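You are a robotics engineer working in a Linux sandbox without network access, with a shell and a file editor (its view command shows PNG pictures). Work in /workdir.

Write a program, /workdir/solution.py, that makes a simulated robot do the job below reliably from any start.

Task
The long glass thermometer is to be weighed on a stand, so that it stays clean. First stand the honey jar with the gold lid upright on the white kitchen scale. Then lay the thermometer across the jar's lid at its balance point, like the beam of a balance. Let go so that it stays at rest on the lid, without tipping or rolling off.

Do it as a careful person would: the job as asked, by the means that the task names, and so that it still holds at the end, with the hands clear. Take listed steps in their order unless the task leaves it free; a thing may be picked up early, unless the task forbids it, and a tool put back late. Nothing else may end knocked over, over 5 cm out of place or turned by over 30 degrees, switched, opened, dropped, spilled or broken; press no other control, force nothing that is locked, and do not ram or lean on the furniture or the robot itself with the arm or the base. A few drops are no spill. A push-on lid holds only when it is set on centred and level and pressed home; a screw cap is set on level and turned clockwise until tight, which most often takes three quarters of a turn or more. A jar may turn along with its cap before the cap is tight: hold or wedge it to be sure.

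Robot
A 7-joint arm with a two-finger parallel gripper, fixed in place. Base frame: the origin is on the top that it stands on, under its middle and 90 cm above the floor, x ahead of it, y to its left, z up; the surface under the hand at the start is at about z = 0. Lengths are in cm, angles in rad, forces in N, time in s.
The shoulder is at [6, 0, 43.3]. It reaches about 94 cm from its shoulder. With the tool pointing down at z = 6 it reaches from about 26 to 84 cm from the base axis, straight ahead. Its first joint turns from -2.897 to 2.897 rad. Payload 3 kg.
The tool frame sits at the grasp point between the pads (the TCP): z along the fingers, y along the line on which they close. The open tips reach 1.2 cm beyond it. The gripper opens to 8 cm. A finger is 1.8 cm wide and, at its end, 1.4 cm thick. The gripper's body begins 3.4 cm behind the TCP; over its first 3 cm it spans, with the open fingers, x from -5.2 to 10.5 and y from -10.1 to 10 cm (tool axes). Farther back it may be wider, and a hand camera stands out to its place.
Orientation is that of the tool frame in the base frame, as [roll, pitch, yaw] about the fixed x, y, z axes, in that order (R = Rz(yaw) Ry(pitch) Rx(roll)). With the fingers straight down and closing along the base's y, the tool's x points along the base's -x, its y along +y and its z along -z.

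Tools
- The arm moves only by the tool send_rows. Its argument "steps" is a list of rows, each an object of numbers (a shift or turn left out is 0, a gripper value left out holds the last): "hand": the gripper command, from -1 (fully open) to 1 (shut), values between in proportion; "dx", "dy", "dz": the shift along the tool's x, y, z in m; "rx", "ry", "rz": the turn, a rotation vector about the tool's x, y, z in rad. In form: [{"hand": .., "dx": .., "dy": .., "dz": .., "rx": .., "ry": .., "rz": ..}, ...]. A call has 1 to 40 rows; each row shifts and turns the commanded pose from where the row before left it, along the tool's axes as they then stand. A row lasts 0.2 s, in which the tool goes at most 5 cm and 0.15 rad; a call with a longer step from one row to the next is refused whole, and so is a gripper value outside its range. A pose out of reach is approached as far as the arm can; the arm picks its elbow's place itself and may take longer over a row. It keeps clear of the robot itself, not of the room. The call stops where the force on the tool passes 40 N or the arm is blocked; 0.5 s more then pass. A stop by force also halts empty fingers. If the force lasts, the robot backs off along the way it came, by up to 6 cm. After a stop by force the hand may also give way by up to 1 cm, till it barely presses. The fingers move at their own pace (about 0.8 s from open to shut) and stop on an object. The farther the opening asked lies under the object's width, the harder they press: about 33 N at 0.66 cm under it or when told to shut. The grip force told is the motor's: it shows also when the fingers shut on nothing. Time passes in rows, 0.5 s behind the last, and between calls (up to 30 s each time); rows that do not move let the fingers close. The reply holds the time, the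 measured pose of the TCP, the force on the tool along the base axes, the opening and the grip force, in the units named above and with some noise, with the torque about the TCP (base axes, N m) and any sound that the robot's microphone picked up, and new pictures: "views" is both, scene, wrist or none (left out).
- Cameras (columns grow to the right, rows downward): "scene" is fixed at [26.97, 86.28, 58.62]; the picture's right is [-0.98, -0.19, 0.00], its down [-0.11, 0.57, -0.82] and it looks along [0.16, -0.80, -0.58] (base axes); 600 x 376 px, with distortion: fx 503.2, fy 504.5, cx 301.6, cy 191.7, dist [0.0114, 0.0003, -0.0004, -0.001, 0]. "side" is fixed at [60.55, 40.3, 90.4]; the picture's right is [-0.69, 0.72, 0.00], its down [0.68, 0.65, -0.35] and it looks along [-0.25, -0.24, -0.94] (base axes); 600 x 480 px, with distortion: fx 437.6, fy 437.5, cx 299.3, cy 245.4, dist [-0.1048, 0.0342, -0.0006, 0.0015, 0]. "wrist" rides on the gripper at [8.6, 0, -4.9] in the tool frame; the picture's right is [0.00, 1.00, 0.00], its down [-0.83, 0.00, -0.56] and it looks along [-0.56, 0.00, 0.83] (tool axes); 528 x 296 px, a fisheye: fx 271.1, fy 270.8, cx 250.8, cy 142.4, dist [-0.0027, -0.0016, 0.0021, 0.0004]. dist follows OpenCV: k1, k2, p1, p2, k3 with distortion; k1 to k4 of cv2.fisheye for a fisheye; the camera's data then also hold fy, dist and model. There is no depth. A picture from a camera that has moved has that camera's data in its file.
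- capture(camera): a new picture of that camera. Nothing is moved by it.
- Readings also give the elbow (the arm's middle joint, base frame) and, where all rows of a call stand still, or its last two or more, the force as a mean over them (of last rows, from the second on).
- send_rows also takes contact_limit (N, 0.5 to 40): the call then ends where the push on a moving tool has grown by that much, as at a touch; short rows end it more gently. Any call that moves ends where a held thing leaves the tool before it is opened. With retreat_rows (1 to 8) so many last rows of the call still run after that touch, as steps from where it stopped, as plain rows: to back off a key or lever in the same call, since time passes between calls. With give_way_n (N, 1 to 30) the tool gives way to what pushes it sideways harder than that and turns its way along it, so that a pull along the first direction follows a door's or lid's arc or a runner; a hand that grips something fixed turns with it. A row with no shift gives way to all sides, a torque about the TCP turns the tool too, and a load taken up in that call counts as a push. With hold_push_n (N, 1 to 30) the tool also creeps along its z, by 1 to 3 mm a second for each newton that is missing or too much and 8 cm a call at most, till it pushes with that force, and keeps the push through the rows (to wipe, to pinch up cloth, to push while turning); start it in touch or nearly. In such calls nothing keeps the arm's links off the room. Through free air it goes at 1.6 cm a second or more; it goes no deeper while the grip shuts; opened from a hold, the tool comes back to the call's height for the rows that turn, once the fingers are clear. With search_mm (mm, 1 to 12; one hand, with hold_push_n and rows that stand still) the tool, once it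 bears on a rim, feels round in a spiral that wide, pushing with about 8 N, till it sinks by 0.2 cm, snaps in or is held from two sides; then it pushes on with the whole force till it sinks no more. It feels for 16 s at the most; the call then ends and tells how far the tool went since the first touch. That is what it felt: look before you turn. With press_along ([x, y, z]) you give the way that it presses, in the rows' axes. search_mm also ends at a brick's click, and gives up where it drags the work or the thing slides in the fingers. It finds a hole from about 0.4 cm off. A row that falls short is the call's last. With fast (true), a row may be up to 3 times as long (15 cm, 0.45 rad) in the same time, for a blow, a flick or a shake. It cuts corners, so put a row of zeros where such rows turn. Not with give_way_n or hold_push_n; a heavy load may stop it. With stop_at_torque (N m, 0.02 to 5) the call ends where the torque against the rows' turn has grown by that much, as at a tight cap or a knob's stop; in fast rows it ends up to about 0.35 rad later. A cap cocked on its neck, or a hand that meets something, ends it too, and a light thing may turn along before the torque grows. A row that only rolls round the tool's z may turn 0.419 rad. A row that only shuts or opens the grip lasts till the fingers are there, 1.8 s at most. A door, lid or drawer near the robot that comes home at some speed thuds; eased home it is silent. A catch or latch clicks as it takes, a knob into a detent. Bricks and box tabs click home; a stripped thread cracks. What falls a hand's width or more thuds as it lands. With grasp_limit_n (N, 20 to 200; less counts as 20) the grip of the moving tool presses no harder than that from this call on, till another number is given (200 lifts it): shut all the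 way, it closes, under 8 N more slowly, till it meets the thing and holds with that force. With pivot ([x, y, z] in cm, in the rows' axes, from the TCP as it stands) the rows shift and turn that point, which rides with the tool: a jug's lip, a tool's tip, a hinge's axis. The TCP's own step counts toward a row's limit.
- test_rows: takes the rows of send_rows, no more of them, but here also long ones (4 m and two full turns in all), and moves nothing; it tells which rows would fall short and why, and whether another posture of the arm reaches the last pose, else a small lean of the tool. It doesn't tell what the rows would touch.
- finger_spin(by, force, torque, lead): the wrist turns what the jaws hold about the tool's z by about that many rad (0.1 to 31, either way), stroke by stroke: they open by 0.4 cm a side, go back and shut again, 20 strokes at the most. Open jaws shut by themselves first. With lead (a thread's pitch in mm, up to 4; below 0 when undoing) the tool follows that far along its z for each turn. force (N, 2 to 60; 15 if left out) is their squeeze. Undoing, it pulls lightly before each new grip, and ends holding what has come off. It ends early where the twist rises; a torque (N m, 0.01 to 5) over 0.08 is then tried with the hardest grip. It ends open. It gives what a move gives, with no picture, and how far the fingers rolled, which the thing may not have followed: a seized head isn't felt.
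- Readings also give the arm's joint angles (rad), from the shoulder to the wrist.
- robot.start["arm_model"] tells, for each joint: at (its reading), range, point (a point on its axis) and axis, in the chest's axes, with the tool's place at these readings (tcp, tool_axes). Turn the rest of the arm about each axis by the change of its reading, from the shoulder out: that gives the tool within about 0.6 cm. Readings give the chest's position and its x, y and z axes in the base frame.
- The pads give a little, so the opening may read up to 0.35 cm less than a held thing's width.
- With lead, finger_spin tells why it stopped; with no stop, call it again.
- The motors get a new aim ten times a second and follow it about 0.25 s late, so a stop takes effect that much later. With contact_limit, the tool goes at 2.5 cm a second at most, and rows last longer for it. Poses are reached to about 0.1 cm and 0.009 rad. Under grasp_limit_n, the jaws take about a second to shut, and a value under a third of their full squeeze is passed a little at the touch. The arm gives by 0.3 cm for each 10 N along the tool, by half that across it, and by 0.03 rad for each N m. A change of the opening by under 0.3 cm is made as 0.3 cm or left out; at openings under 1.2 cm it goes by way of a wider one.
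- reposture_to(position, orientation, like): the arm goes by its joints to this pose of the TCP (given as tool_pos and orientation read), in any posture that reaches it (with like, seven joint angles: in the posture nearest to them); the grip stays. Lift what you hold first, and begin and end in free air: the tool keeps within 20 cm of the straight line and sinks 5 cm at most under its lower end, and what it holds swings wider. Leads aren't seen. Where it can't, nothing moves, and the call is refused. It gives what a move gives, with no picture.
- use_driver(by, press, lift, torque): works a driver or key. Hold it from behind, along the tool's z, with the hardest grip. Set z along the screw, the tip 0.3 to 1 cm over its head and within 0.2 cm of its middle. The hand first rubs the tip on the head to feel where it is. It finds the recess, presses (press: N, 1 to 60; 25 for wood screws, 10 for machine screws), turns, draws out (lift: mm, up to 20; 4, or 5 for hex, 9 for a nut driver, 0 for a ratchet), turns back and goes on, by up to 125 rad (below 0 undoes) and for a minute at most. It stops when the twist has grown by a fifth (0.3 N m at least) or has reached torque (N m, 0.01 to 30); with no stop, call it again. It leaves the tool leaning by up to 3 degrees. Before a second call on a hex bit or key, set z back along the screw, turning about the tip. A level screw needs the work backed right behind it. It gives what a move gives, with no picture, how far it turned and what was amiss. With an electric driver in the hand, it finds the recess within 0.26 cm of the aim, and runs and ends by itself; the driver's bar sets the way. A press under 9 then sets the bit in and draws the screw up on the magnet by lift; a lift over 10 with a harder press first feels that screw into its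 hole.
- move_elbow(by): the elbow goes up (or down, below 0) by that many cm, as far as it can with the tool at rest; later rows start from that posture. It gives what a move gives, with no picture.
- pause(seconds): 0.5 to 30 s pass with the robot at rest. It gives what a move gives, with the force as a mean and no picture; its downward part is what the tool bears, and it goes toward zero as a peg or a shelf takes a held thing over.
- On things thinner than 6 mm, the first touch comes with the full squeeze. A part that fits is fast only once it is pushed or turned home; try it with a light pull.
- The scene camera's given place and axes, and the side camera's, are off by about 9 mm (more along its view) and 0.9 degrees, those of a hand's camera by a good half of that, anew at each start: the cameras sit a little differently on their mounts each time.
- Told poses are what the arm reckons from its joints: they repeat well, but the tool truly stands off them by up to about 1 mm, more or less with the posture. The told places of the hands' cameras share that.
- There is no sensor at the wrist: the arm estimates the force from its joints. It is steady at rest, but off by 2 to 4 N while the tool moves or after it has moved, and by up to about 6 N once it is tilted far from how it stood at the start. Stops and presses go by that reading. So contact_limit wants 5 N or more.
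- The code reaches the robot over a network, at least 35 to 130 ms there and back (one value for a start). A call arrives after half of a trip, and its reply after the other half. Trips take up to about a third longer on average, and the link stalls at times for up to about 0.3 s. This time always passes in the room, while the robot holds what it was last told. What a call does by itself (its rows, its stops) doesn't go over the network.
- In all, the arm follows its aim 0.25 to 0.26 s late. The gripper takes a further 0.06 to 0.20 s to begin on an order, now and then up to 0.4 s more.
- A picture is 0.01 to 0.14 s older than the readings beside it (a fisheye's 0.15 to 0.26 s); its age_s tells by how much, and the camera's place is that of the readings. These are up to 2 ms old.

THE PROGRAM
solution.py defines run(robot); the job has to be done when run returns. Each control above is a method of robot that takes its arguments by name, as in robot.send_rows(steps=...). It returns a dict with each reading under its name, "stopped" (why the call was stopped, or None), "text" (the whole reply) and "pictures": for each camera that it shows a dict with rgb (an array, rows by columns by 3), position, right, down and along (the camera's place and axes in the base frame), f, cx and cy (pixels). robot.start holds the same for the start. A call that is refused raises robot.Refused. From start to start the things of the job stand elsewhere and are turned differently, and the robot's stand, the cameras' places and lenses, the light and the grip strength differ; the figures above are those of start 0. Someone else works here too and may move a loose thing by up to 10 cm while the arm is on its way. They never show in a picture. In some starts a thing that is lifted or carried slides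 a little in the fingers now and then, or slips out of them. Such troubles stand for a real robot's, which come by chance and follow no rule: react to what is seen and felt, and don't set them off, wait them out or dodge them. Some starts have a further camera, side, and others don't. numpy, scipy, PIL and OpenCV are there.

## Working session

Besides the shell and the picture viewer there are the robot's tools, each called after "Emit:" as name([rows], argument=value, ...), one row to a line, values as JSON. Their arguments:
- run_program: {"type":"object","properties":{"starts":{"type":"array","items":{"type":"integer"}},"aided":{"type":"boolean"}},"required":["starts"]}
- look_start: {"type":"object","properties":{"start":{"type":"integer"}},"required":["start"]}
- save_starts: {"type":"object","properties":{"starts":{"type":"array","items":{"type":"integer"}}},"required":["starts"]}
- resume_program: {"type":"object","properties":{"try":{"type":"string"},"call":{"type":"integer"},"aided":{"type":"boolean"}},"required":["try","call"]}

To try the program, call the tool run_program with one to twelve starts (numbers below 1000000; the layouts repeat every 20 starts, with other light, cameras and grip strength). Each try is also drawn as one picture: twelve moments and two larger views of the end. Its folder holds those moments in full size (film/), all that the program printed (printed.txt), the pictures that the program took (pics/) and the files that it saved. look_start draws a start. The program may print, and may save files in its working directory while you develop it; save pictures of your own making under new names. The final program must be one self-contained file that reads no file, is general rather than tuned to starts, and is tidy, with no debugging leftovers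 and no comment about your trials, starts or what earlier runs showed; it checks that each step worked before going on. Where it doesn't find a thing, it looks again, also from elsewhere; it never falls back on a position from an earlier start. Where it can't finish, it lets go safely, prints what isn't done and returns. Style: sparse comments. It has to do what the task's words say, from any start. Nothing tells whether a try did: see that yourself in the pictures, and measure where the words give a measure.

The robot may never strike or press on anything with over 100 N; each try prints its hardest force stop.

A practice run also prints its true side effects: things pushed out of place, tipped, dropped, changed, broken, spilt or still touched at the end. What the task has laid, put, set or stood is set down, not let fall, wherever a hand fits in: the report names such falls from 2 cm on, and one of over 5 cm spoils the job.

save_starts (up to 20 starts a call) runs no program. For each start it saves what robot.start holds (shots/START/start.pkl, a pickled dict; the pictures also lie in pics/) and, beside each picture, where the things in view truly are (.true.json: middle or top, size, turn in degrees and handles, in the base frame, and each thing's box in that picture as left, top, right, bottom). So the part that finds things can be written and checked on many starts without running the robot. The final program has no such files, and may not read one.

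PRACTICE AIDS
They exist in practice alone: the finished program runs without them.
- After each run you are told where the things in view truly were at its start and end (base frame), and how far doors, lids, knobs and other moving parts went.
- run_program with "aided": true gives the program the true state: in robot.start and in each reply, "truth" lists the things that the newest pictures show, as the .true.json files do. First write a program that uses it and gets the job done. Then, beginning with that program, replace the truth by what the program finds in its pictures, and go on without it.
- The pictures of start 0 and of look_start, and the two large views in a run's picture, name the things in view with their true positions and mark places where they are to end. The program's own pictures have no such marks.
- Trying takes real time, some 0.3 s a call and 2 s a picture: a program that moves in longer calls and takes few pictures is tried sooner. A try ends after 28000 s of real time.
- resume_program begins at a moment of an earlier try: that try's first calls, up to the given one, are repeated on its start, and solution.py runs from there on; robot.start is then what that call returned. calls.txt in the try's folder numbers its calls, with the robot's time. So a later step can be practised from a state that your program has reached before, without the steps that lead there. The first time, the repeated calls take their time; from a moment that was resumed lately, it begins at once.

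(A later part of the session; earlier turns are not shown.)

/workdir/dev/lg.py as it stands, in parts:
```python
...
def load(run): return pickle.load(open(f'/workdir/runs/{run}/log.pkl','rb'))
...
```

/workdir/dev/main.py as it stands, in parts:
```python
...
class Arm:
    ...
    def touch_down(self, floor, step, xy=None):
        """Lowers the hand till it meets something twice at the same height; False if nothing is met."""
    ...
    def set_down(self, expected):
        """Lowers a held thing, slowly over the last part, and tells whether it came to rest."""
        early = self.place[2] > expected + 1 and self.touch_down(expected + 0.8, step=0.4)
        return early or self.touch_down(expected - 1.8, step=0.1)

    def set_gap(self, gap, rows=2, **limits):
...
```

Emit:
resume_program(try="035_start119", call=42)

```text
start 119: the program ran to its end; ended at 88 s after 0 calls; force stops 0; side effects: honey jar tipped; picture: runs/039_start119/film.png
truly, at the start (base frame, cm): honey jar middle [61.1, 44.1, 4.8], turned 45.0 degrees; kitchen scale pan top [33.1, 23.5, 1.8], turned -135.0 degrees; lab thermometer middle [61.4, 19.1, 0.6], turned -128.0 degrees; lid middle [61.1, 44.1, 9.3], turned 45.0 degrees; kitchen scale tare button middle [21.8, 26.9, 1.9], slid to -0.0 (shut 0.0, open 0.2); kitchen scale middle [31.8, 24.7, 0.9], turned -135.0 degrees
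truly, at the end (base frame, cm): honey jar middle [69.1, 38.4, 3.5], turned 45.0 degrees; kitchen scale pan top [33.1, 23.5, 1.8], turned -135.0 degrees; lab thermometer middle [61.4, 19.1, 0.6], turned -128.0 degrees; lid middle [72.2, 35.3, 3.5], turned 45.0 degrees; measuring jug middle [85.9, 36.4, 7.3], turned -135.0 degrees; kettle switch middle [70.2, 16.8, 3.8], turned to 0.0 degrees (shut 0.0, open 14.0); tea towel middle [76.5, 62.3, 0.3], its own corners [[71.4, 81.9, 0.1], [71.2, 81.4, 0.3], [71.8, 81.1, 0.4], [72.1, 80.8, 0.6]], 26% lying open; kettle middle [75.1, 8.1, 11.4], turned -165.0 degrees; kettle lid middle [77.8, 8.8, 21.5], turned to -0.0 degrees (shut 0.0, open 82.0); kettle base middle [78.1, 9.0, 1.2], turned -165.0 degrees; kitchen scale middle [31.8, 24.7, 0.9], turned -135.0 degrees; trial jar middle [103.9, 26.2, 12.5], turned -135.0 degrees
truly, parts that move: kitchen scale tare button slides from 0 (shut) to 2 (open) mm: -0 at the start, -0 to -0 on the way, -0 at the end; kettle switch turns from 0 (shut) to 14 (open) degrees: 0 at the start, 0 to 0 on the way, 0 at the end; kettle lid turns from 0 (shut) to 82 (open) degrees: -0 at the start, -0 to -0 on the way, -0 at the end
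{'clock': 88.0, 'tool_pos': [66.69, 38.64, 11.24], 'ft_force': [1.5, -0.2, -1.1], 'finger_gap': 7.98, 'stopped': None}
```

Emit:
resume_program(try="035_start115", call=48)

```text
start 115: the program ran to its end; ended at 89 s after 0 calls; force stops 1, the hardest at 40 N; side effects: honey jar is still touched; honey jar/cap is still touched; picture: runs/040_start115/film.png
truly, at the start (base frame, cm): honey jar middle [50.1, 45.0, 4.8], turned -37.0 degrees; kitchen scale pan top [33.1, 23.5, 1.8], turned -135.0 degrees; lab thermometer middle [57.8, 20.4, 0.6], turned -135.0 degrees; lid middle [50.1, 45.0, 9.3], turned -37.0 degrees; kitchen scale middle [31.8, 24.7, 0.9], turned -135.0 degrees; kitchen scale tare button middle [21.8, 26.9, 1.9], slid to -0.0 (shut 0.0, open 0.2); kettle switch middle [70.2, 16.8, 3.8], turned to 0.0 degrees (shut 0.0, open 14.0); kettle lid middle [77.8, 8.8, 21.5], turned to -0.0 degrees (shut 0.0, open 82.0)
truly, at the end (base frame, cm): honey jar middle [33.2, 23.5, 6.6], turned -36.0 degrees; kitchen scale pan top [33.1, 23.5, 1.8], turned -135.0 degrees; lab thermometer middle [57.8, 20.4, 0.6], turned -135.0 degrees; lid middle [33.2, 23.5, 11.1], turned -36.0 degrees; kitchen scale middle [31.8, 24.7, 0.9], turned -135.0 degrees; kitchen scale tare button middle [21.8, 26.9, 1.9], slid to -0.0 (shut 0.0, open 0.2); narrow top drawer middle [32.5, 17.0, -15.2], slid to 0.0 (shut 0.0, open 42.0); kettle switch middle [70.2, 16.8, 3.8], turned to 0.0 degrees (shut 0.0, open 14.0)
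truly, parts that move: kitchen scale tare button slides from 0 (shut) to 2 (open) mm: -0 at the start, -0 to -0 on the way, -0 at the end; kettle switch turns from 0 (shut) to 14 (open) degrees: 0 at the start, 0 to 0 on the way, 0 at the end; kettle lid turns from 0 (shut) to 82 (open) degrees: -0 at the start, -0 to -0 on the way, -0 at the end; narrow top drawer slides from 0 (shut) to 420 (open) mm: 0 at the start, 0 to 0 on the way, 0 at the end
{'clock': 88.9, 'tool_pos': [33.2, 23.49, 10.51], 'ft_force': [0.4, -2.2, -5.0], 'finger_gap': 5.81, 'stopped': 'stopped in row 9: the force on the tool passed its limit at 40 N (the readings are from after the stop); the commanded pose is now the measured one'}
```

```bash
cd /workdir && cp dev/main.py solution.py
```

```text
(no output)
```

```bash
cd /workdir && cat > solution.py <<'E'
import numpy as np
def run(robot):
    z = robot.start['tool_pos'][2]
    rng = np.random.default_rng(0)
    res = {}
    for k in range(120):
        step = (0.04, 0.1, 0.25)[k % 3]
        n = min(40, int(1.6 / step))
        r = robot.send_rows(steps=[{'dz': step / 100}] * n, contact_limit=5.5)
        kind = 'none' if not r['stopped'] else 'HARD' if 'its limit' in r['stopped'] else 'touch' if 'changed by' in r['stopped'] else r['stopped']
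        res.setdefault(step, []).append(kind)
        if kind != 'touch': print(k, step, r['stopped'], r['tool_pos'], r['ft_force'])
        if r['finger_gap'] < 5: break
        up = rng.uniform(0.5, 0.8)
        r = robot.send_rows(steps=[{'dz': -up / 200}] * 2)
    for s, v in res.items(): print(s, {x: v.count(x) for x in set(v)})
E
```

```text
(no output)
```

Emit:
resume_program(try="035_start115", call=47)

```text
start 115: the program ran to its end; ended at 558 s after 240 calls; force stops 4, the hardest at 40 N; side effects: honey jar/cap is still touched; picture: runs/041_start115/film.png
truly, at the start (base frame, cm): honey jar middle [50.1, 45.0, 4.8], turned -37.0 degrees; kitchen scale pan top [33.1, 23.5, 1.8], turned -135.0 degrees; lab thermometer middle [57.8, 20.4, 0.6], turned -135.0 degrees; lid middle [50.1, 45.0, 9.3], turned -37.0 degrees; kitchen scale middle [31.8, 24.7, 0.9], turned -135.0 degrees; kitchen scale tare button middle [21.8, 26.9, 1.9], slid to -0.0 (shut 0.0, open 0.2); kettle switch middle [70.2, 16.8, 3.8], turned to 0.0 degrees (shut 0.0, open 14.0); kettle lid middle [77.8, 8.8, 21.5], turned to -0.0 degrees (shut 0.0, open 82.0)
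truly, at the end (base frame, cm): honey jar middle [33.1, 23.4, 7.1], turned -37.0 degrees; kitchen scale pan top [33.1, 23.5, 1.8], turned -135.0 degrees; lab thermometer middle [57.8, 20.4, 0.6], turned -135.0 degrees; lid middle [33.1, 23.4, 11.6], turned -37.0 degrees; kitchen scale middle [31.8, 24.7, 0.9], turned -135.0 degrees; kitchen scale tare button middle [21.9, 26.9, 1.9], slid to -0.0 (shut 0.0, open 0.2); narrow top drawer middle [32.5, 17.0, -15.2], slid to 0.0 (shut 0.0, open 42.0); kettle switch middle [70.2, 16.8, 3.8], turned to 0.0 degrees (shut 0.0, open 14.0)
truly, parts that move: kitchen scale tare button slides from 0 (shut) to 2 (open) mm: -0 at the start, -0 to -0 on the way, -0 at the end; kettle switch turns from 0 (shut) to 14 (open) degrees: 0 at the start, 0 to 0 on the way, 0 at the end; kettle lid turns from 0 (shut) to 82 (open) degrees: -0 at the start, -0 to -0 on the way, -0 at the end; narrow top drawer slides from 0 (shut) to 420 (open) mm: 0 at the start, 0 to 0 on the way, 0 at the end
7 0.1 stopped in row 9: the force on the tool passed its limit at 40 N (the readings are from after the stop); the commanded pose is now the measured one [33.2, 23.48, 10.52] [-0.5, -2.5, -4.7]
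14 0.25 stopped in row 4: the force on the tool passed its limit at 40 N (the readings are from after the stop); the commanded pose is now the measured one [33.19, 23.44, 10.52] [-0.4, -1.0, -4.8]
19 0.1 stopped in row 8: the force on the tool passed its limit at 40 N (the readings are from after the stop); the commanded pose is now the measured one [33.15, 23.4, 10.55] [0.9, -1.9, -5.1]
28 0.1 stopped in row 10: the force on the tool passed its limit at 40 N (the readings are from after the stop); the commanded pose is now the measured one [33.13, 23.44, 10.53] [1.5, -2.1, -4.6]
0.04 {'touch': 40}
0.1 {'HARD': 3, 'touch': 37}
0.25 {'HARD': 1, 'touch': 39}
```

```bash
cd /workdir && cp dev/main.py solution.py
```

```text
(no output)
```

```bash
cd /workdir && cat > solution.py <<'E'
import numpy as np
def run(robot):
    rng = np.random.default_rng(1)
    res = {}
    for k in range(420):
        step, lim = ((0.04, 5.5), (0.1, 5.5), (0.1, 8))[k % 3]
        n = min(40, int(1.6 / step))
        r = robot.send_rows(steps=[{'dz': step / 100}] * n, contact_limit=lim)
        kind = 'none' if not r['stopped'] else 'HARD' if 'its limit' in r['stopped'] else 'touch' if 'changed by' in r['stopped'] else r['stopped']
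        res.setdefault((step, lim), []).append(kind)
        if r['finger_gap'] < 5: break
        up = rng.uniform(0.3, 0.6)
        r = robot.send_rows(steps=[{'dz': -up / 100}])
    for s, v in res.items(): print(s, {x: v.count(x) for x in set(v)})
E
```

```text
(no output)
```

Emit:
resume_program(try="035_start115", call=47)

```text
start 115: the program ran to its end; ended at 1540 s after 840 calls; force stops 44, the hardest at 40 N; side effects: honey jar is still touched; honey jar/cap is still touched; picture: runs/042_start115/film.png
truly, at the start (base frame, cm): honey jar middle [50.1, 45.0, 4.8], turned -37.0 degrees; kitchen scale pan top [33.1, 23.5, 1.8], turned -135.0 degrees; lab thermometer middle [57.8, 20.4, 0.6], turned -135.0 degrees; lid middle [50.1, 45.0, 9.3], turned -37.0 degrees; kitchen scale middle [31.8, 24.7, 0.9], turned -135.0 degrees; kitchen scale tare button middle [21.8, 26.9, 1.9], slid to -0.0 (shut 0.0, open 0.2); kettle switch middle [70.2, 16.8, 3.8], turned to 0.0 degrees (shut 0.0, open 14.0); kettle lid middle [77.8, 8.8, 21.5], turned to -0.0 degrees (shut 0.0, open 82.0)
truly, at the end (base frame, cm): honey jar middle [32.2, 22.9, 6.9], turned -35.0 degrees; lab thermometer middle [57.8, 20.4, 0.6], turned -135.0 degrees; lid middle [32.2, 22.9, 11.3], turned -35.0 degrees; kitchen scale middle [31.8, 24.8, 0.9], turned -135.0 degrees; kitchen scale tare button middle [21.9, 26.9, 1.9], slid to -0.0 (shut 0.0, open 0.2); narrow top drawer middle [32.5, 17.0, -15.2], slid to 0.0 (shut 0.0, open 42.0); kettle switch middle [70.2, 16.8, 3.8], turned to 0.0 degrees (shut 0.0, open 14.0); induction plate heat dial middle [19.0, -19.0, 3.7], turned to 210.0 degrees (shut 210.0, open 0.0)
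truly, parts that move: kitchen scale tare button slides from 0 (shut) to 2 (open) mm: -0 at the start, -0 to -0 on the way, -0 at the end; kettle switch turns from 0 (shut) to 14 (open) degrees: 0 at the start, 0 to 0 on the way, 0 at the end; kettle lid turns from 0 (shut) to 82 (open) degrees: -0 at the start, -0 to -0 on the way, -0 at the end; narrow top drawer slides from 0 (shut) to 420 (open) mm: 0 at the start, 0 to 0 on the way, 0 at the end; induction plate heat dial turns from 210 (shut) to 0 (open) degrees: 210 at the start, 210 to 210 on the way, 210 at the end
(0.04, 5.5) {'HARD': 5, 'touch': 135}
(0.1, 5.5) {'HARD': 15, 'touch': 125}
(0.1, 8) {'HARD': 24, 'touch': 116}
```

```bash
cd /workdir && cp dev/main.py solution.py
```

```text
(no output)
```

```bash
cd /workdir/dev && cp main.py main_v4.py && python - <<'E'
s=open('main.py').read()
old="""        early = self.place[2] > expected + 1 and self.touch_down(expected + 0.8, step=0.4)
        return early or self.touch_down(expected - 1.8, step=0.1)
"""
new="""        stages = ((expected + 0.8, 0.4), (expected - 0.5, 0.04), (expected - 1.8, 0.04))
        return any(self.place[2] > floor + 0.2 and self.touch_down(floor, step) for floor, step in stages)
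"""
assert old in s
open('main.py','w').write(s.replace(old,new))
E
cd /workdir && cat > solution.py <<'E'
def run(robot):
    s = robot.start
    print({k: s.get(k) for k in ('clock', 'tool_pos', 'ft_force', 'finger_gap', 'stopped')})
E
```

```text
(no output)
```

Emit:
resume_program(try="035_start119", call=82)

```text
start 119: the program ran to its end; ended at 182 s after 0 calls; force stops 0; side effects: honey jar tipped; picture: runs/043_start119/film.png
truly, at the start (base frame, cm): honey jar middle [61.1, 44.1, 4.8], turned 45.0 degrees; kitchen scale pan top [33.1, 23.5, 1.8], turned -135.0 degrees; lab thermometer middle [61.4, 19.1, 0.6], turned -128.0 degrees; lid middle [61.1, 44.1, 9.3], turned 45.0 degrees; kitchen scale tare button middle [21.8, 26.9, 1.9], slid to -0.0 (shut 0.0, open 0.2); kitchen scale middle [31.8, 24.7, 0.9], turned -135.0 degrees
truly, at the end (base frame, cm): honey jar middle [68.4, 37.6, 3.4], turned 45.0 degrees; kitchen scale pan top [33.1, 23.5, 1.8], turned -135.0 degrees; lab thermometer middle [61.4, 19.1, 0.6], turned -128.0 degrees; lid middle [71.5, 34.5, 3.3], turned 45.0 degrees; kitchen scale middle [31.8, 24.7, 0.9], turned -135.0 degrees; kitchen scale tare button middle [21.8, 26.9, 1.9], slid to -0.0 (shut 0.0, open 0.2); narrow top drawer middle [32.5, 17.0, -15.2], slid to 0.0 (shut 0.0, open 42.0); kettle switch middle [70.2, 16.8, 3.8], turned to 0.0 degrees (shut 0.0, open 14.0); narrow middle drawer middle [32.4, 17.1, -37.8], slid to 0.0 (shut 0.0, open 42.0); induction plate heat dial middle [19.0, -19.0, 3.7], turned to 210.0 degrees (shut 210.0, open 0.0)
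truly, parts that move: kitchen scale tare button slides from 0 (shut) to 2 (open) mm: -0 at the start, -0 to -0 on the way, -0 at the end; kettle switch turns from 0 (shut) to 14 (open) degrees: 0 at the start, 0 to 0 on the way, 0 at the end; kettle lid turns from 0 (shut) to 82 (open) degrees: -0 at the start, -0 to -0 on the way, -0 at the end; narrow top drawer slides from 0 (shut) to 420 (open) mm: 0 at the start, 0 to 0 on the way, 0 at the end; induction plate heat dial turns from 210 (shut) to 0 (open) degrees: 210 at the start, 210 to 210 on the way, 210 at the end; narrow middle drawer slides from 0 (shut) to 420 (open) mm: 0 at the start, 0 to 0 on the way, 0 at the end
{'clock': 181.9, 'tool_pos': [33.02, 23.58, 6.48], 'ft_force': [1.8, -0.5, -0.6], 'finger_gap': 0.0, 'stopped': None}
```

```bash
cd /workdir && cp dev/main.py solution.py; awk 'length>120' solution.py; md5sum solution.py dev/main.py
```

```text
2e9060568959197c8b86ae924c2758f8  solution.py
2e9060568959197c8b86ae924c2758f8  dev/main.py
```

Emit:
run_program(starts=[132,133,134,135,136,137,138,139,140,141,142,143])

```text
start 132: the program ran to its end; ended at 184 s after 84 calls; force stops 0; side effects: none; picture: runs/044_start132/film.png
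truly, at the start (base frame, cm): honey jar middle [52.5, 47.2, 4.8], turned 137.0 degrees; kitchen scale pan top [36.6, 27.0, 1.8], turned -135.0 degrees; lab thermometer middle [63.1, 19.9, 0.6], turned -133.0 degrees; lid middle [52.5, 47.2, 9.3], turned 137.0 degrees; kitchen scale tare button middle [25.4, 30.5, 1.9], slid to -0.0 (shut 0.0, open 0.2); kitchen scale middle [35.3, 28.3, 0.9], turned -135.0 degrees
truly, at the end (base frame, cm): honey jar middle [36.9, 26.8, 6.6], turned 138.0 degrees; kitchen scale pan top [36.6, 27.0, 1.8], turned -135.0 degrees; lab thermometer middle [37.4, 27.4, 12.3], turned -133.0 degrees; lid middle [36.9, 26.8, 11.1], turned 138.0 degrees; kitchen scale tare button middle [25.4, 30.5, 1.9], slid to -0.0 (shut 0.0, open 0.2); kitchen scale middle [35.3, 28.3, 0.9], turned -135.0 degrees
truly, parts that move: kitchen scale tare button slides from 0 (shut) to 2 (open) mm: -0 at the start, -0 to -0 on the way, -0 at the end; kettle switch turns from 0 (shut) to 14 (open) degrees: 0 at the start, 0 to 0 on the way, 0 at the end; kettle lid turns from 0 (shut) to 82 (open) degrees: -0 at the start, -0 to -0 on the way, -0 at the end; narrow top drawer slides from 0 (shut) to 420 (open) mm: 0 at the start, 0 to 0 on the way, 0 at the end; narrow middle drawer slides from 0 (shut) to 420 (open) mm: 0 at the start, 0 to 0 on the way, 0 at the end
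Done: the jar stands on the scale and the thermometer rests on its lid.

start 133: the program ran to its end; ended at 235 s after 104 calls; force stops 0; side effects: none; picture: runs/044_start133/film.png
truly, at the start (base frame, cm): honey jar middle [55.6, 47.1, 4.8], turned 103.0 degrees; kitchen scale pan top [33.1, 23.5, 1.8], turned -135.0 degrees; lab thermometer middle [55.7, 17.8, 0.6], turned -116.0 degrees; lid middle [55.6, 47.1, 9.3], turned 103.0 degrees; kitchen scale middle [31.8, 24.8, 0.9], turned -135.0 degrees; kitchen scale tare button middle [21.8, 26.9, 1.9], slid to -0.0 (shut 0.0, open 0.2); kettle switch middle [70.2, 16.9, 3.8], turned to 0.0 degrees (shut 0.0, open 14.0); kettle lid middle [77.8, 8.8, 21.5], turned to -0.0 degrees (shut 0.0, open 82.0)
truly, at the end (base frame, cm): honey jar middle [32.7, 23.3, 6.6], turned 104.0 degrees; kitchen scale pan top [33.1, 23.5, 1.8], turned -135.0 degrees; lab thermometer middle [32.9, 24.2, 12.3], turned -116.0 degrees; lid middle [32.7, 23.3, 11.1], turned 104.0 degrees; kitchen scale middle [31.8, 24.8, 0.9], turned -135.0 degrees; kitchen scale tare button middle [21.8, 26.9, 1.9], slid to -0.0 (shut 0.0, open 0.2); kettle lid middle [77.8, 8.8, 21.5], turned to -0.0 degrees (shut 0.0, open 82.0); kettle switch middle [70.2, 16.9, 3.8], turned to 0.0 degrees (shut 0.0, open 14.0); kettle middle [75.1, 8.2, 11.4], turned -165.0 degrees; stock pot lid middle [38.5, -27.2, 27.9], turned -127.0 degrees
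truly, parts that move: kitchen scale tare button slides from 0 (shut) to 2 (open) mm: -0 at the start, -0 to -0 on the way, -0 at the end; kettle switch turns from 0 (shut) to 14 (open) degrees: 0 at the start, 0 to 0 on the way, 0 at the end; kettle lid turns from 0 (shut) to 82 (open) degrees: -0 at the start, -0 to -0 on the way, -0 at the end; narrow top drawer slides from 0 (shut) to 420 (open) mm: 0 at the start, 0 to 0 on the way, 0 at the end
Done: the jar stands on the scale and the thermometer rests on its lid.

start 134: the program ran to its end; ended at 170 s after 86 calls; force stops 0; side effects: none; picture: runs/044_start134/film.png
truly, at the start (base frame, cm): honey jar middle [54.2, 39.9, 4.8], turned -49.0 degrees; kitchen scale pan top [33.1, 23.5, 1.8], turned -135.0 degrees; lab thermometer middle [56.4, 16.8, 0.6], turned 56.0 degrees; lid middle [54.2, 39.9, 9.3], turned -49.0 degrees; kitchen scale middle [31.8, 24.7, 0.9], turned -135.0 degrees; kitchen scale tare button middle [21.8, 26.9, 1.9], slid to -0.0 (shut 0.0, open 0.2); kettle switch middle [70.2, 16.8, 3.8], turned to 0.0 degrees (shut 0.0, open 14.0); narrow top drawer middle [32.5, 17.0, -15.2], slid to 0.0 (shut 0.0, open 42.0); kettle lid middle [77.8, 8.8, 21.5], turned to -0.0 degrees (shut 0.0, open 82.0); kettle middle [75.1, 8.1, 11.4], turned -165.0 degrees
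truly, at the end (base frame, cm): honey jar middle [33.0, 23.5, 6.6], turned -48.0 degrees; kitchen scale pan top [33.1, 23.5, 1.8], turned -135.0 degrees; lab thermometer middle [32.4, 22.8, 12.3], turned 56.0 degrees; lid middle [33.0, 23.5, 11.1], turned -48.0 degrees; kitchen scale middle [31.8, 24.7, 0.9], turned -135.0 degrees; kitchen scale tare button middle [21.8, 26.9, 1.9], slid to -0.0 (shut 0.0, open 0.2); kettle lid middle [77.8, 8.8, 21.5], turned to -0.0 degrees (shut 0.0, open 82.0); kettle switch middle [70.2, 16.8, 3.8], turned to 0.0 degrees (shut 0.0, open 14.0); stock pot lid middle [38.5, -27.2, 27.9], turned -127.0 degrees; kettle middle [75.1, 8.1, 11.4], turned -165.0 degrees
truly, parts that move: kitchen scale tare button slides from 0 (shut) to 2 (open) mm: -0 at the start, -0 to -0 on the way, -0 at the end; kettle switch turns from 0 (shut) to 14 (open) degrees: 0 at the start, 0 to 0 on the way, 0 at the end; narrow top drawer slides from 0 (shut) to 420 (open) mm: 0 at the start, 0 to 0 on the way, 0 at the end; kettle lid turns from 0 (shut) to 82 (open) degrees: -0 at the start, -0 to -0 on the way, -0 at the end; induction plate heat dial turns from 210 (shut) to 0 (open) degrees: 210 at the start, 210 to 210 on the way, 210 at the end
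Done: the jar stands on the scale and the thermometer rests on its lid.

start 135: the program ran to its end; ended at 172 s after 81 calls; force stops 0; side effects: none; picture: runs/044_start135/film.png
truly, at the start (base frame, cm): honey jar middle [50.1, 45.0, 4.8], turned -37.0 degrees; kitchen scale pan top [33.1, 23.5, 1.8], turned -135.0 degrees; lab thermometer middle [57.8, 20.4, 0.6], turned -135.0 degrees; lid middle [50.1, 45.0, 9.3], turned -37.0 degrees; kitchen scale tare button middle [21.8, 26.9, 1.9], slid to -0.0 (shut 0.0, open 0.2); kitchen scale middle [31.8, 24.8, 0.9], turned -135.0 degrees
truly, at the end (base frame, cm): honey jar middle [33.3, 23.6, 6.6], turned -37.0 degrees; kitchen scale pan top [33.1, 23.5, 1.8], turned -135.0 degrees; lab thermometer middle [33.8, 24.1, 12.3], turned -136.0 degrees; lid middle [33.3, 23.6, 11.1], turned -37.0 degrees; kitchen scale middle [31.8, 24.8, 0.9], turned -135.0 degrees; kitchen scale tare button middle [21.8, 26.9, 1.9], slid to -0.0 (shut 0.0, open 0.2); kettle lid middle [77.8, 8.8, 21.5], turned to -0.0 degrees (shut 0.0, open 82.0); kettle switch middle [70.2, 16.9, 3.8], turned to 0.0 degrees (shut 0.0, open 14.0); stock pot lid middle [38.5, -27.2, 27.9], turned -127.0 degrees; kettle middle [75.1, 8.2, 11.4], turned -165.0 degrees
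truly, parts that move: kitchen scale tare button slides from 0 (shut) to 2 (open) mm: -0 at the start, -0 to -0 on the way, -0 at the end; kettle switch turns from 0 (shut) to 14 (open) degrees: 0 at the start, 0 to 0 on the way, 0 at the end; kettle lid turns from 0 (shut) to 82 (open) degrees: -0 at the start, -0 to -0 on the way, -0 at the end
Done: the jar stands on the scale and the thermometer rests on its lid.

start 136: the program ran to its end; ended at 165 s after 77 calls; force stops 0; side effects: none; picture: runs/044_start136/film.png
truly, at the start (base frame, cm): honey jar middle [59.5, 44.8, 4.8], turned 113.0 degrees; kitchen scale pan top [36.6, 27.0, 1.8], turned -135.0 degrees; lab thermometer middle [57.6, 19.6, 0.6], turned 51.0 degrees; lid middle [59.5, 44.8, 9.3], turned 113.0 degrees; kettle lid middle [81.3, 12.4, 21.5], turned to -0.0 degrees (shut 0.0, open 82.0); kettle switch middle [73.8, 20.4, 3.8], turned to 0.0 degrees (shut 0.0, open 14.0); kettle middle [78.6, 11.7, 11.4], turned -165.0 degrees; kettle base middle [81.6, 12.5, 1.2], turned -165.0 degrees; kitchen scale middle [35.3, 28.3, 0.9], turned -135.0 degrees; measuring jug middle [89.5, 40.0, 7.3], turned -135.0 degrees; kitchen scale tare button middle [25.4, 30.5, 1.9], slid to -0.0 (shut 0.0, open 0.2)
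truly, at the end (base frame, cm): honey jar middle [36.9, 27.0, 6.6], turned 113.0 degrees; kitchen scale pan top [36.6, 27.0, 1.8], turned -135.0 degrees; lab thermometer middle [36.3, 26.5, 12.3], turned 51.0 degrees; lid middle [36.9, 27.0, 11.1], turned 113.0 degrees; kitchen scale tare button middle [25.4, 30.5, 1.9], slid to -0.0 (shut 0.0, open 0.2); kitchen scale middle [35.3, 28.3, 0.9], turned -135.0 degrees
truly, parts that move: kettle lid turns from 0 (shut) to 82 (open) degrees: -0 at the start, -0 to -0 on the way, -0 at the end; kettle switch turns from 0 (shut) to 14 (open) degrees: 0 at the start, 0 to 0 on the way, 0 at the end; kitchen scale tare button slides from 0 (shut) to 2 (open) mm: -0 at the start, -0 to -0 on the way, -0 at the end; narrow top drawer slides from 0 (shut) to 420 (open) mm: 0 at the start, 0 to 0 on the way, 0 at the end; narrow middle drawer slides from 0 (shut) to 420 (open) mm: 0 at the start, 0 to 0 on the way, 0 at the end; induction plate heat dial turns from 210 (shut) to 0 (open) degrees: 210 at the start, 210 to 210 on the way, 210 at the end
Done: the jar stands on the scale and the thermometer rests on its lid.

start 137: the program ran to its end; ended at 167 s after 86 calls; force stops 0; side effects: none; picture: runs/044_start137/film.png
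truly, at the start (base frame, cm): honey jar middle [50.9, 42.7, 4.8], turned -110.0 degrees; kitchen scale pan top [33.1, 23.5, 1.8], turned -135.0 degrees; lab thermometer middle [56.7, 20.7, 0.6], turned -104.0 degrees; lid middle [50.9, 42.7, 9.3], turned -110.0 degrees; kitchen scale middle [31.8, 24.8, 0.9], turned -135.0 degrees; kettle lid middle [77.8, 8.8, 21.5], turned to -0.0 degrees (shut 0.0, open 82.0); kettle switch middle [70.2, 16.9, 3.8], turned to 0.0 degrees (shut 0.0, open 14.0); kettle middle [75.1, 8.2, 11.4], turned -165.0 degrees; kitchen scale tare button middle [21.8, 26.9, 1.9], slid to -0.0 (shut 0.0, open 0.2); kettle base middle [78.1, 9.0, 1.2], turned -165.0 degrees
truly, at the end (base frame, cm): honey jar middle [33.2, 23.5, 6.6], turned -112.0 degrees; kitchen scale pan top [33.1, 23.5, 1.8], turned -135.0 degrees; lab thermometer middle [33.5, 24.4, 12.3], turned -104.0 degrees; lid middle [33.2, 23.5, 11.1], turned -112.0 degrees; kitchen scale middle [31.8, 24.8, 0.9], turned -135.0 degrees; kitchen scale tare button middle [21.8, 26.9, 1.9], slid to -0.0 (shut 0.0, open 0.2); kettle lid middle [77.8, 8.8, 21.5], turned to -0.0 degrees (shut 0.0, open 82.0); kettle switch middle [70.2, 16.9, 3.8], turned to 0.0 degrees (shut 0.0, open 14.0); stock pot lid middle [38.5, -27.2, 27.9], turned -127.0 degrees; kettle middle [75.1, 8.2, 11.4], turned -165.0 degrees
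truly, parts that move: kettle lid turns from 0 (shut) to 82 (open) degrees: -0 at the start, -0 to -0 on the way, -0 at the end; kettle switch turns from 0 (shut) to 14 (open) degrees: 0 at the start, 0 to 0 on the way, 0 at the end; kitchen scale tare button slides from 0 (shut) to 2 (open) mm: -0 at the start, -0 to -0 on the way, -0 at the end; narrow top drawer slides from 0 (shut) to 420 (open) mm: 0 at the start, 0 to 0 on the way, 0 at the end
Done: the jar stands on the scale and the thermometer rests on its lid.

start 138: the program ran to its end; ended at 228 s after 121 calls; force stops 0; side effects: none; picture: runs/044_start138/film.png
truly, at the start (base frame, cm): honey jar middle [57.3, 43.5, 4.8], turned -167.0 degrees; kitchen scale pan top [33.1, 23.5, 1.8], turned -135.0 degrees; lab thermometer middle [58.3, 25.0, 0.6], turned -127.0 degrees; lid middle [57.3, 43.5, 9.3], turned -167.0 degrees; kettle lid middle [77.8, 8.8, 21.5], turned to -0.0 degrees (shut 0.0, open 82.0); kettle switch middle [70.2, 16.9, 3.8], turned to 0.0 degrees (shut 0.0, open 14.0); kettle middle [75.1, 8.2, 11.4], turned -165.0 degrees; kitchen scale middle [31.8, 24.8, 0.9], turned -135.0 degrees; kettle base middle [78.1, 9.0, 1.2], turned -165.0 degrees; kitchen scale tare button middle [21.8, 26.9, 1.9], slid to -0.0 (shut 0.0, open 0.2); stock pot lid middle [38.5, -27.2, 27.9], turned -127.0 degrees
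truly, at the end (base frame, cm): honey jar middle [33.2, 23.6, 6.6], turned -168.0 degrees; kitchen scale pan top [33.1, 23.5, 1.8], turned -135.0 degrees; lab thermometer middle [33.4, 24.3, 12.3], turned -127.0 degrees; lid middle [33.2, 23.6, 11.1], turned -168.0 degrees; kitchen scale middle [31.8, 24.8, 0.9], turned -135.0 degrees; kitchen scale tare button middle [21.8, 26.9, 1.9], slid to -0.0 (shut 0.0, open 0.2); kettle lid middle [77.8, 8.8, 21.5], turned to -0.0 degrees (shut 0.0, open 82.0); kettle switch middle [70.2, 16.9, 3.8], turned to 0.0 degrees (shut 0.0, open 14.0); stock pot lid middle [38.5, -27.2, 27.9], turned -127.0 degrees; kettle middle [75.1, 8.2, 11.4], turned -165.0 degrees
truly, parts that move: kettle lid turns from 0 (shut) to 82 (open) degrees: -0 at the start, -0 to -0 on the way, -0 at the end; kettle switch turns from 0 (shut) to 14 (open) degrees: 0 at the start, 0 to 0 on the way, 0 at the end; kitchen scale tare button slides from 0 (shut) to 2 (open) mm: -0 at the start, -0 to -0 on the way, -0 at the end; narrow top drawer slides from 0 (shut) to 420 (open) mm: 0 at the start, 0 to 0 on the way, 0 at the end
Done: the jar stands on the scale and the thermometer rests on its lid.

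start 139: the program ran to its end; ended at 189 s after 86 calls; force stops 0; side effects: none; picture: runs/044_start139/film.png
truly, at the start (base frame, cm): honey jar middle [61.1, 44.1, 4.8], turned 45.0 degrees; kitchen scale pan top [33.1, 23.5, 1.8], turned -135.0 degrees; lab thermometer middle [61.4, 19.1, 0.6], turned -128.0 degrees; lid middle [61.1, 44.1, 9.3], turned 45.0 degrees; kitchen scale tare button middle [21.8, 26.9, 1.9], slid to -0.0 (shut 0.0, open 0.2); kitchen scale middle [31.8, 24.8, 0.9], turned -135.0 degrees
truly, at the end (base frame, cm): honey jar middle [33.3, 23.6, 6.6], turned 46.0 degrees; kitchen scale pan top [33.1, 23.5, 1.8], turned -135.0 degrees; lab thermometer middle [33.7, 24.0, 12.3], turned -128.0 degrees; lid middle [33.3, 23.6, 11.1], turned 46.0 degrees; kitchen scale middle [31.8, 24.8, 0.9], turned -135.0 degrees; kitchen scale tare button middle [21.8, 26.9, 1.9], slid to -0.0 (shut 0.0, open 0.2); kettle lid middle [77.8, 8.8, 21.5], turned to -0.0 degrees (shut 0.0, open 82.0); kettle switch middle [70.2, 16.9, 3.8], turned to 0.0 degrees (shut 0.0, open 14.0); stock pot lid middle [38.5, -27.2, 27.9], turned -127.0 degrees; kettle middle [75.1, 8.2, 11.4], turned -165.0 degrees
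truly, parts that move: kitchen scale tare button slides from 0 (shut) to 2 (open) mm: -0 at the start, -0 to -0 on the way, -0 at the end; kettle lid turns from 0 (shut) to 82 (open) degrees: -0 at the start, -0 to -0 on the way, -0 at the end; kettle switch turns from 0 (shut) to 14 (open) degrees: 0 at the start, 0 to 0 on the way, 0 at the end; narrow top drawer slides from 0 (shut) to 420 (open) mm: 0 at the start, 0 to 0 on the way, 0 at the end
Done: the jar stands on the scale and the thermometer rests on its lid.

start 140: the program ran to its end; ended at 128 s after 63 calls; force stops 0; side effects: none; picture: runs/044_start140/film.png
truly, at the start (base frame, cm): honey jar middle [56.0, 43.6, 4.8], turned 49.0 degrees; kitchen scale pan top [33.1, 23.5, 1.8], turned -135.0 degrees; lab thermometer middle [56.9, 23.6, 0.6], turned -145.0 degrees; lid middle [56.0, 43.6, 9.3], turned 49.0 degrees; kitchen scale tare button middle [21.8, 26.9, 1.9], slid to -0.0 (shut 0.0, open 0.2); kitchen scale middle [31.8, 24.7, 0.9], turned -135.0 degrees
truly, at the end (base frame, cm): honey jar middle [33.5, 23.7, 6.6], turned 49.0 degrees; kitchen scale pan top [33.1, 23.5, 1.8], turned -135.0 degrees; lab thermometer middle [34.1, 24.2, 12.3], turned -146.0 degrees; lid middle [33.5, 23.7, 11.1], turned 49.0 degrees; kitchen scale middle [31.8, 24.7, 0.9], turned -135.0 degrees; kitchen scale tare button middle [21.8, 26.9, 1.9], slid to -0.0 (shut 0.0, open 0.2); kettle lid middle [77.8, 8.8, 21.5], turned to -0.0 degrees (shut 0.0, open 82.0); kettle switch middle [70.2, 16.8, 3.8], turned to 0.0 degrees (shut 0.0, open 14.0); kettle middle [75.1, 8.1, 11.4], turned -165.0 degrees
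truly, parts that move: kitchen scale tare button slides from 0 (shut) to 2 (open) mm: -0 at the start, -0 to -0 on the way, -0 at the end; kettle switch turns from 0 (shut) to 14 (open) degrees: 0 at the start, 0 to 0 on the way, 0 at the end; kettle lid turns from 0 (shut) to 82 (open) degrees: -0 at the start, -0 to -0 on the way, -0 at the end; narrow top drawer slides from 0 (shut) to 420 (open) mm: 0 at the start, 0 to 0 on the way, 0 at the end
Done: the jar stands on the scale and the thermometer rests on its lid.

start 141: the program ran to its end; ended at 139 s after 66 calls; force stops 0; side effects: none; picture: runs/044_start141/film.png
truly, at the start (base frame, cm): honey jar middle [51.7, 38.3, 4.8], turned -93.0 degrees; kitchen scale pan top [33.1, 23.5, 1.8], turned -135.0 degrees; lab thermometer middle [54.3, 15.8, 0.6], turned 23.0 degrees; lid middle [51.7, 38.3, 9.3], turned -93.0 degrees; kitchen scale tare button middle [21.8, 26.9, 1.9], slid to -0.0 (shut 0.0, open 0.2); kitchen scale middle [31.8, 24.8, 0.9], turned -135.0 degrees
truly, at the end (base frame, cm): honey jar middle [33.5, 23.4, 6.6], turned -93.0 degrees; lab thermometer middle [32.6, 23.0, 12.3], turned 23.0 degrees; lid middle [33.5, 23.4, 11.1], turned -93.0 degrees; kitchen scale middle [31.8, 24.8, 0.9], turned -135.0 degrees; kitchen scale tare button middle [21.8, 26.9, 1.9], slid to -0.0 (shut 0.0, open 0.2); kettle lid middle [77.8, 8.8, 21.5], turned to -0.0 degrees (shut 0.0, open 82.0); kettle switch middle [70.2, 16.9, 3.8], turned to 0.0 degrees (shut 0.0, open 14.0); stock pot lid middle [38.5, -27.2, 27.9], turned -127.0 degrees; kettle middle [75.1, 8.2, 11.4], turned -165.0 degrees
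truly, parts that move: kitchen scale tare button slides from 0 (shut) to 2 (open) mm: -0 at the start, -0 to -0 on the way, -0 at the end; kettle lid turns from 0 (shut) to 82 (open) degrees: -0 at the start, -0 to -0 on the way, -0 at the end; kettle switch turns from 0 (shut) to 14 (open) degrees: 0 at the start, 0 to 0 on the way, 0 at the end; narrow top drawer slides from 0 (shut) to 420 (open) mm: 0 at the start, 0 to 0 on the way, 0 at the end; narrow middle drawer slides from 0 (shut) to 420 (open) mm: 0 at the start, 0 to 0 on the way, 0 at the end; induction plate heat dial turns from 210 (shut) to 0 (open) degrees: 210 at the start, 210 to 210 on the way, 210 at the end
Done: the jar stands on the scale and the thermometer rests on its lid.

start 142: the program ran to its end; ended at 224 s after 98 calls; force stops 0; side effects: none; picture: runs/044_start142/film.png
truly, at the start (base frame, cm): honey jar middle [53.7, 37.8, 4.8], turned 118.0 degrees; kitchen scale pan top [33.1, 23.5, 1.8], turned -135.0 degrees; lab thermometer middle [58.5, 23.1, 0.6], turned 69.0 degrees; lid middle [53.7, 37.8, 9.3], turned 118.0 degrees; kitchen scale tare button middle [21.8, 26.9, 1.9], slid to -0.0 (shut 0.0, open 0.2); kitchen scale middle [31.8, 24.7, 0.9], turned -135.0 degrees
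truly, at the end (base frame, cm): honey jar middle [33.3, 23.4, 6.6], turned 117.0 degrees; kitchen scale pan top [33.1, 23.5, 1.8], turned -135.0 degrees; lab thermometer middle [33.1, 22.7, 12.3], turned 69.0 degrees; lid middle [33.3, 23.4, 11.1], turned 117.0 degrees; kitchen scale middle [31.8, 24.7, 0.9], turned -135.0 degrees; kitchen scale tare button middle [21.8, 26.9, 1.9], slid to -0.0 (shut 0.0, open 0.2); kettle lid middle [77.8, 8.8, 21.5], turned to -0.0 degrees (shut 0.0, open 82.0); kettle switch middle [70.2, 16.8, 3.8], turned to 0.0 degrees (shut 0.0, open 14.0); stock pot lid middle [38.5, -27.2, 27.9], turned -127.0 degrees; kettle middle [75.1, 8.1, 11.4], turned -165.0 degrees
truly, parts that move: kitchen scale tare button slides from 0 (shut) to 2 (open) mm: -0 at the start, -0 to -0 on the way, -0 at the end; kettle switch turns from 0 (shut) to 14 (open) degrees: 0 at the start, 0 to 0 on the way, 0 at the end; kettle lid turns from 0 (shut) to 82 (open) degrees: -0 at the start, -0 to -0 on the way, -0 at the end; narrow top drawer slides from 0 (shut) to 420 (open) mm: 0 at the start, 0 to 0 on the way, 0 at the end
Done: the jar stands on the scale and the thermometer rests on its lid.

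start 143: the program ran to its end; ended at 146 s after 69 calls; force stops 0; side effects: none; picture: runs/044_start143/film.png
truly, at the start (base frame, cm): honey jar middle [61.9, 45.2, 4.8], turned 113.0 degrees; kitchen scale pan top [33.1, 23.5, 1.8], turned -135.0 degrees; lab thermometer middle [57.6, 19.3, 0.6], turned -116.0 degrees; lid middle [61.9, 45.2, 9.3], turned 113.0 degrees; kitchen scale tare button middle [21.8, 26.9, 1.9], slid to -0.0 (shut 0.0, open 0.2); kitchen scale middle [31.8, 24.8, 0.9], turned -135.0 degrees
truly, at the end (base frame, cm): honey jar middle [33.0, 23.2, 6.6], turned 111.0 degrees; kitchen scale pan top [33.1, 23.5, 1.8], turned -135.0 degrees; lab thermometer middle [33.3, 24.0, 12.3], turned -117.0 degrees; lid middle [33.0, 23.2, 11.1], turned 111.0 degrees; kitchen scale middle [31.8, 24.8, 0.9], turned -135.0 degrees; kitchen scale tare button middle [21.8, 26.9, 1.9], slid to -0.0 (shut 0.0, open 0.2); kettle lid middle [77.8, 8.8, 21.5], turned to -0.0 degrees (shut 0.0, open 82.0); kettle switch middle [70.2, 16.9, 3.8], turned to 0.0 degrees (shut 0.0, open 14.0); stock pot lid middle [38.5, -27.2, 27.9], turned -127.0 degrees; kettle middle [75.1, 8.2, 11.4], turned -165.0 degrees
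truly, parts that move: kitchen scale tare button slides from 0 (shut) to 2 (open) mm: -0 at the start, -0 to -0 on the way, -0 at the end; kettle lid turns from 0 (shut) to 82 (open) degrees: -0 at the start, -0 to -0 on the way, -0 at the end; kettle switch turns from 0 (shut) to 14 (open) degrees: 0 at the start, 0 to 0 on the way, 0 at the end; narrow top drawer slides from 0 (shut) to 420 (open) mm: 0 at the start, 0 to 0 on the way, 0 at the end
Done: the jar stands on the scale and the thermometer rests on its lid.
```

```bash
cd /workdir; md5sum solution.py dev/main.py runs/044_start132/solution.py; python - <<'E'
import json,glob,os
for s in range(132,144):
    d=f'runs/044_start{s}'
    calls=[l.split() for l in open(d+'/calls.txt')]
    pauses=[(c[0],c[1]) for c in calls if c[3]=='pause']
    cams=[json.load(open(f))['position'] for f in sorted(glob.glob(d+'/pics/*wrist.json'))]
    low=[tuple(round(v) for v in p) for p in cams if p[2]<15]
    print(s,'pauses',pauses,'\n    low camera places',low)
E
python - <<'E'
from PIL import Image, ImageDraw
for name,starts in (('a',(133,134,137)),('b',(138,142,132))):
    out=Image.new('RGB',(1280,1800))
    for i,s in enumerate(starts):
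        im=Image.open(f'/workdir/runs/044_start{s}/film.png').crop((0,0,1280,600))
        ImageDraw.Draw(im).text((40,2),f'start {s}',fill=(0,255,255))
        out.paste(im,(0,600*i))
    out.save(f'/workdir/dev/final_{name}.png')
E
```

```text
2e9060568959197c8b86ae924c2758f8  solution.py
2e9060568959197c8b86ae924c2758f8  dev/main.py
2e9060568959197c8b86ae924c2758f8  runs/044_start132/solution.py
132 pauses [('83', '183.3')] 
    low camera places [(46, 41, 14), (46, 41, 15), (55, 15, 13), (55, 15, 6)]
133 pauses [('103', '234.5')] 
    low camera places [(49, 42, 14), (49, 42, 15), (55, 15, 13), (55, 15, 6)]
134 pauses [('23', '43.4'), ('85', '169.4')] 
    low camera places [(47, 35, 14), (47, 35, 15), (47, 35, 14), (47, 35, 15), (51, 9, 13), (51, 9, 6)]
135 pauses [('80', '170.7')] 
    low camera places [(44, 39, 14), (43, 39, 15), (49, 16, 13), (49, 16, 6)]
136 pauses [('47', '100.0'), ('76', '164.3')] 
    low camera places [(52, 39, 14), (52, 39, 15), (53, 13, 14), (53, 13, 6), (53, 5, 13), (53, 5, 6)]
137 pauses [('23', '42.8'), ('85', '166.0')] 
    low camera places [(44, 37, 14), (44, 37, 15), (44, 37, 14), (44, 37, 15), (54, 12, 13), (54, 12, 6)]
138 pauses [('25', '48.3'), ('43', '81.5'), ('120', '226.9')] 
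    low camera places [(50, 38, 14), (50, 38, 15), (40, 30, 14), (40, 30, 15), (40, 30, 15), (40, 30, 14), (40, 30, 14), (40, 30, 15), (52, 18, 13), (52, 18, 6)]
139 pauses [('85', '188.0')] 
    low camera places [(54, 39, 13), (54, 39, 15), (55, 16, 13), (55, 16, 6)]
140 pauses [('62', '126.8')] 
    low camera places [(49, 38, 14), (49, 38, 15), (49, 18, 13), (49, 18, 6)]
141 pauses [('65', '138.0')] 
    low camera places [(45, 33, 14), (45, 33, 15), (46, 12, 13), (46, 12, 6)]
142 pauses [('97', '223.3')] 
    low camera places [(47, 33, 14), (47, 33, 15), (62, 16, 13), (62, 16, 6)]
143 pauses [('68', '144.7')] 
    low camera places [(55, 40, 13), (55, 40, 15), (54, 11, 13), (54, 11, 6)]
```

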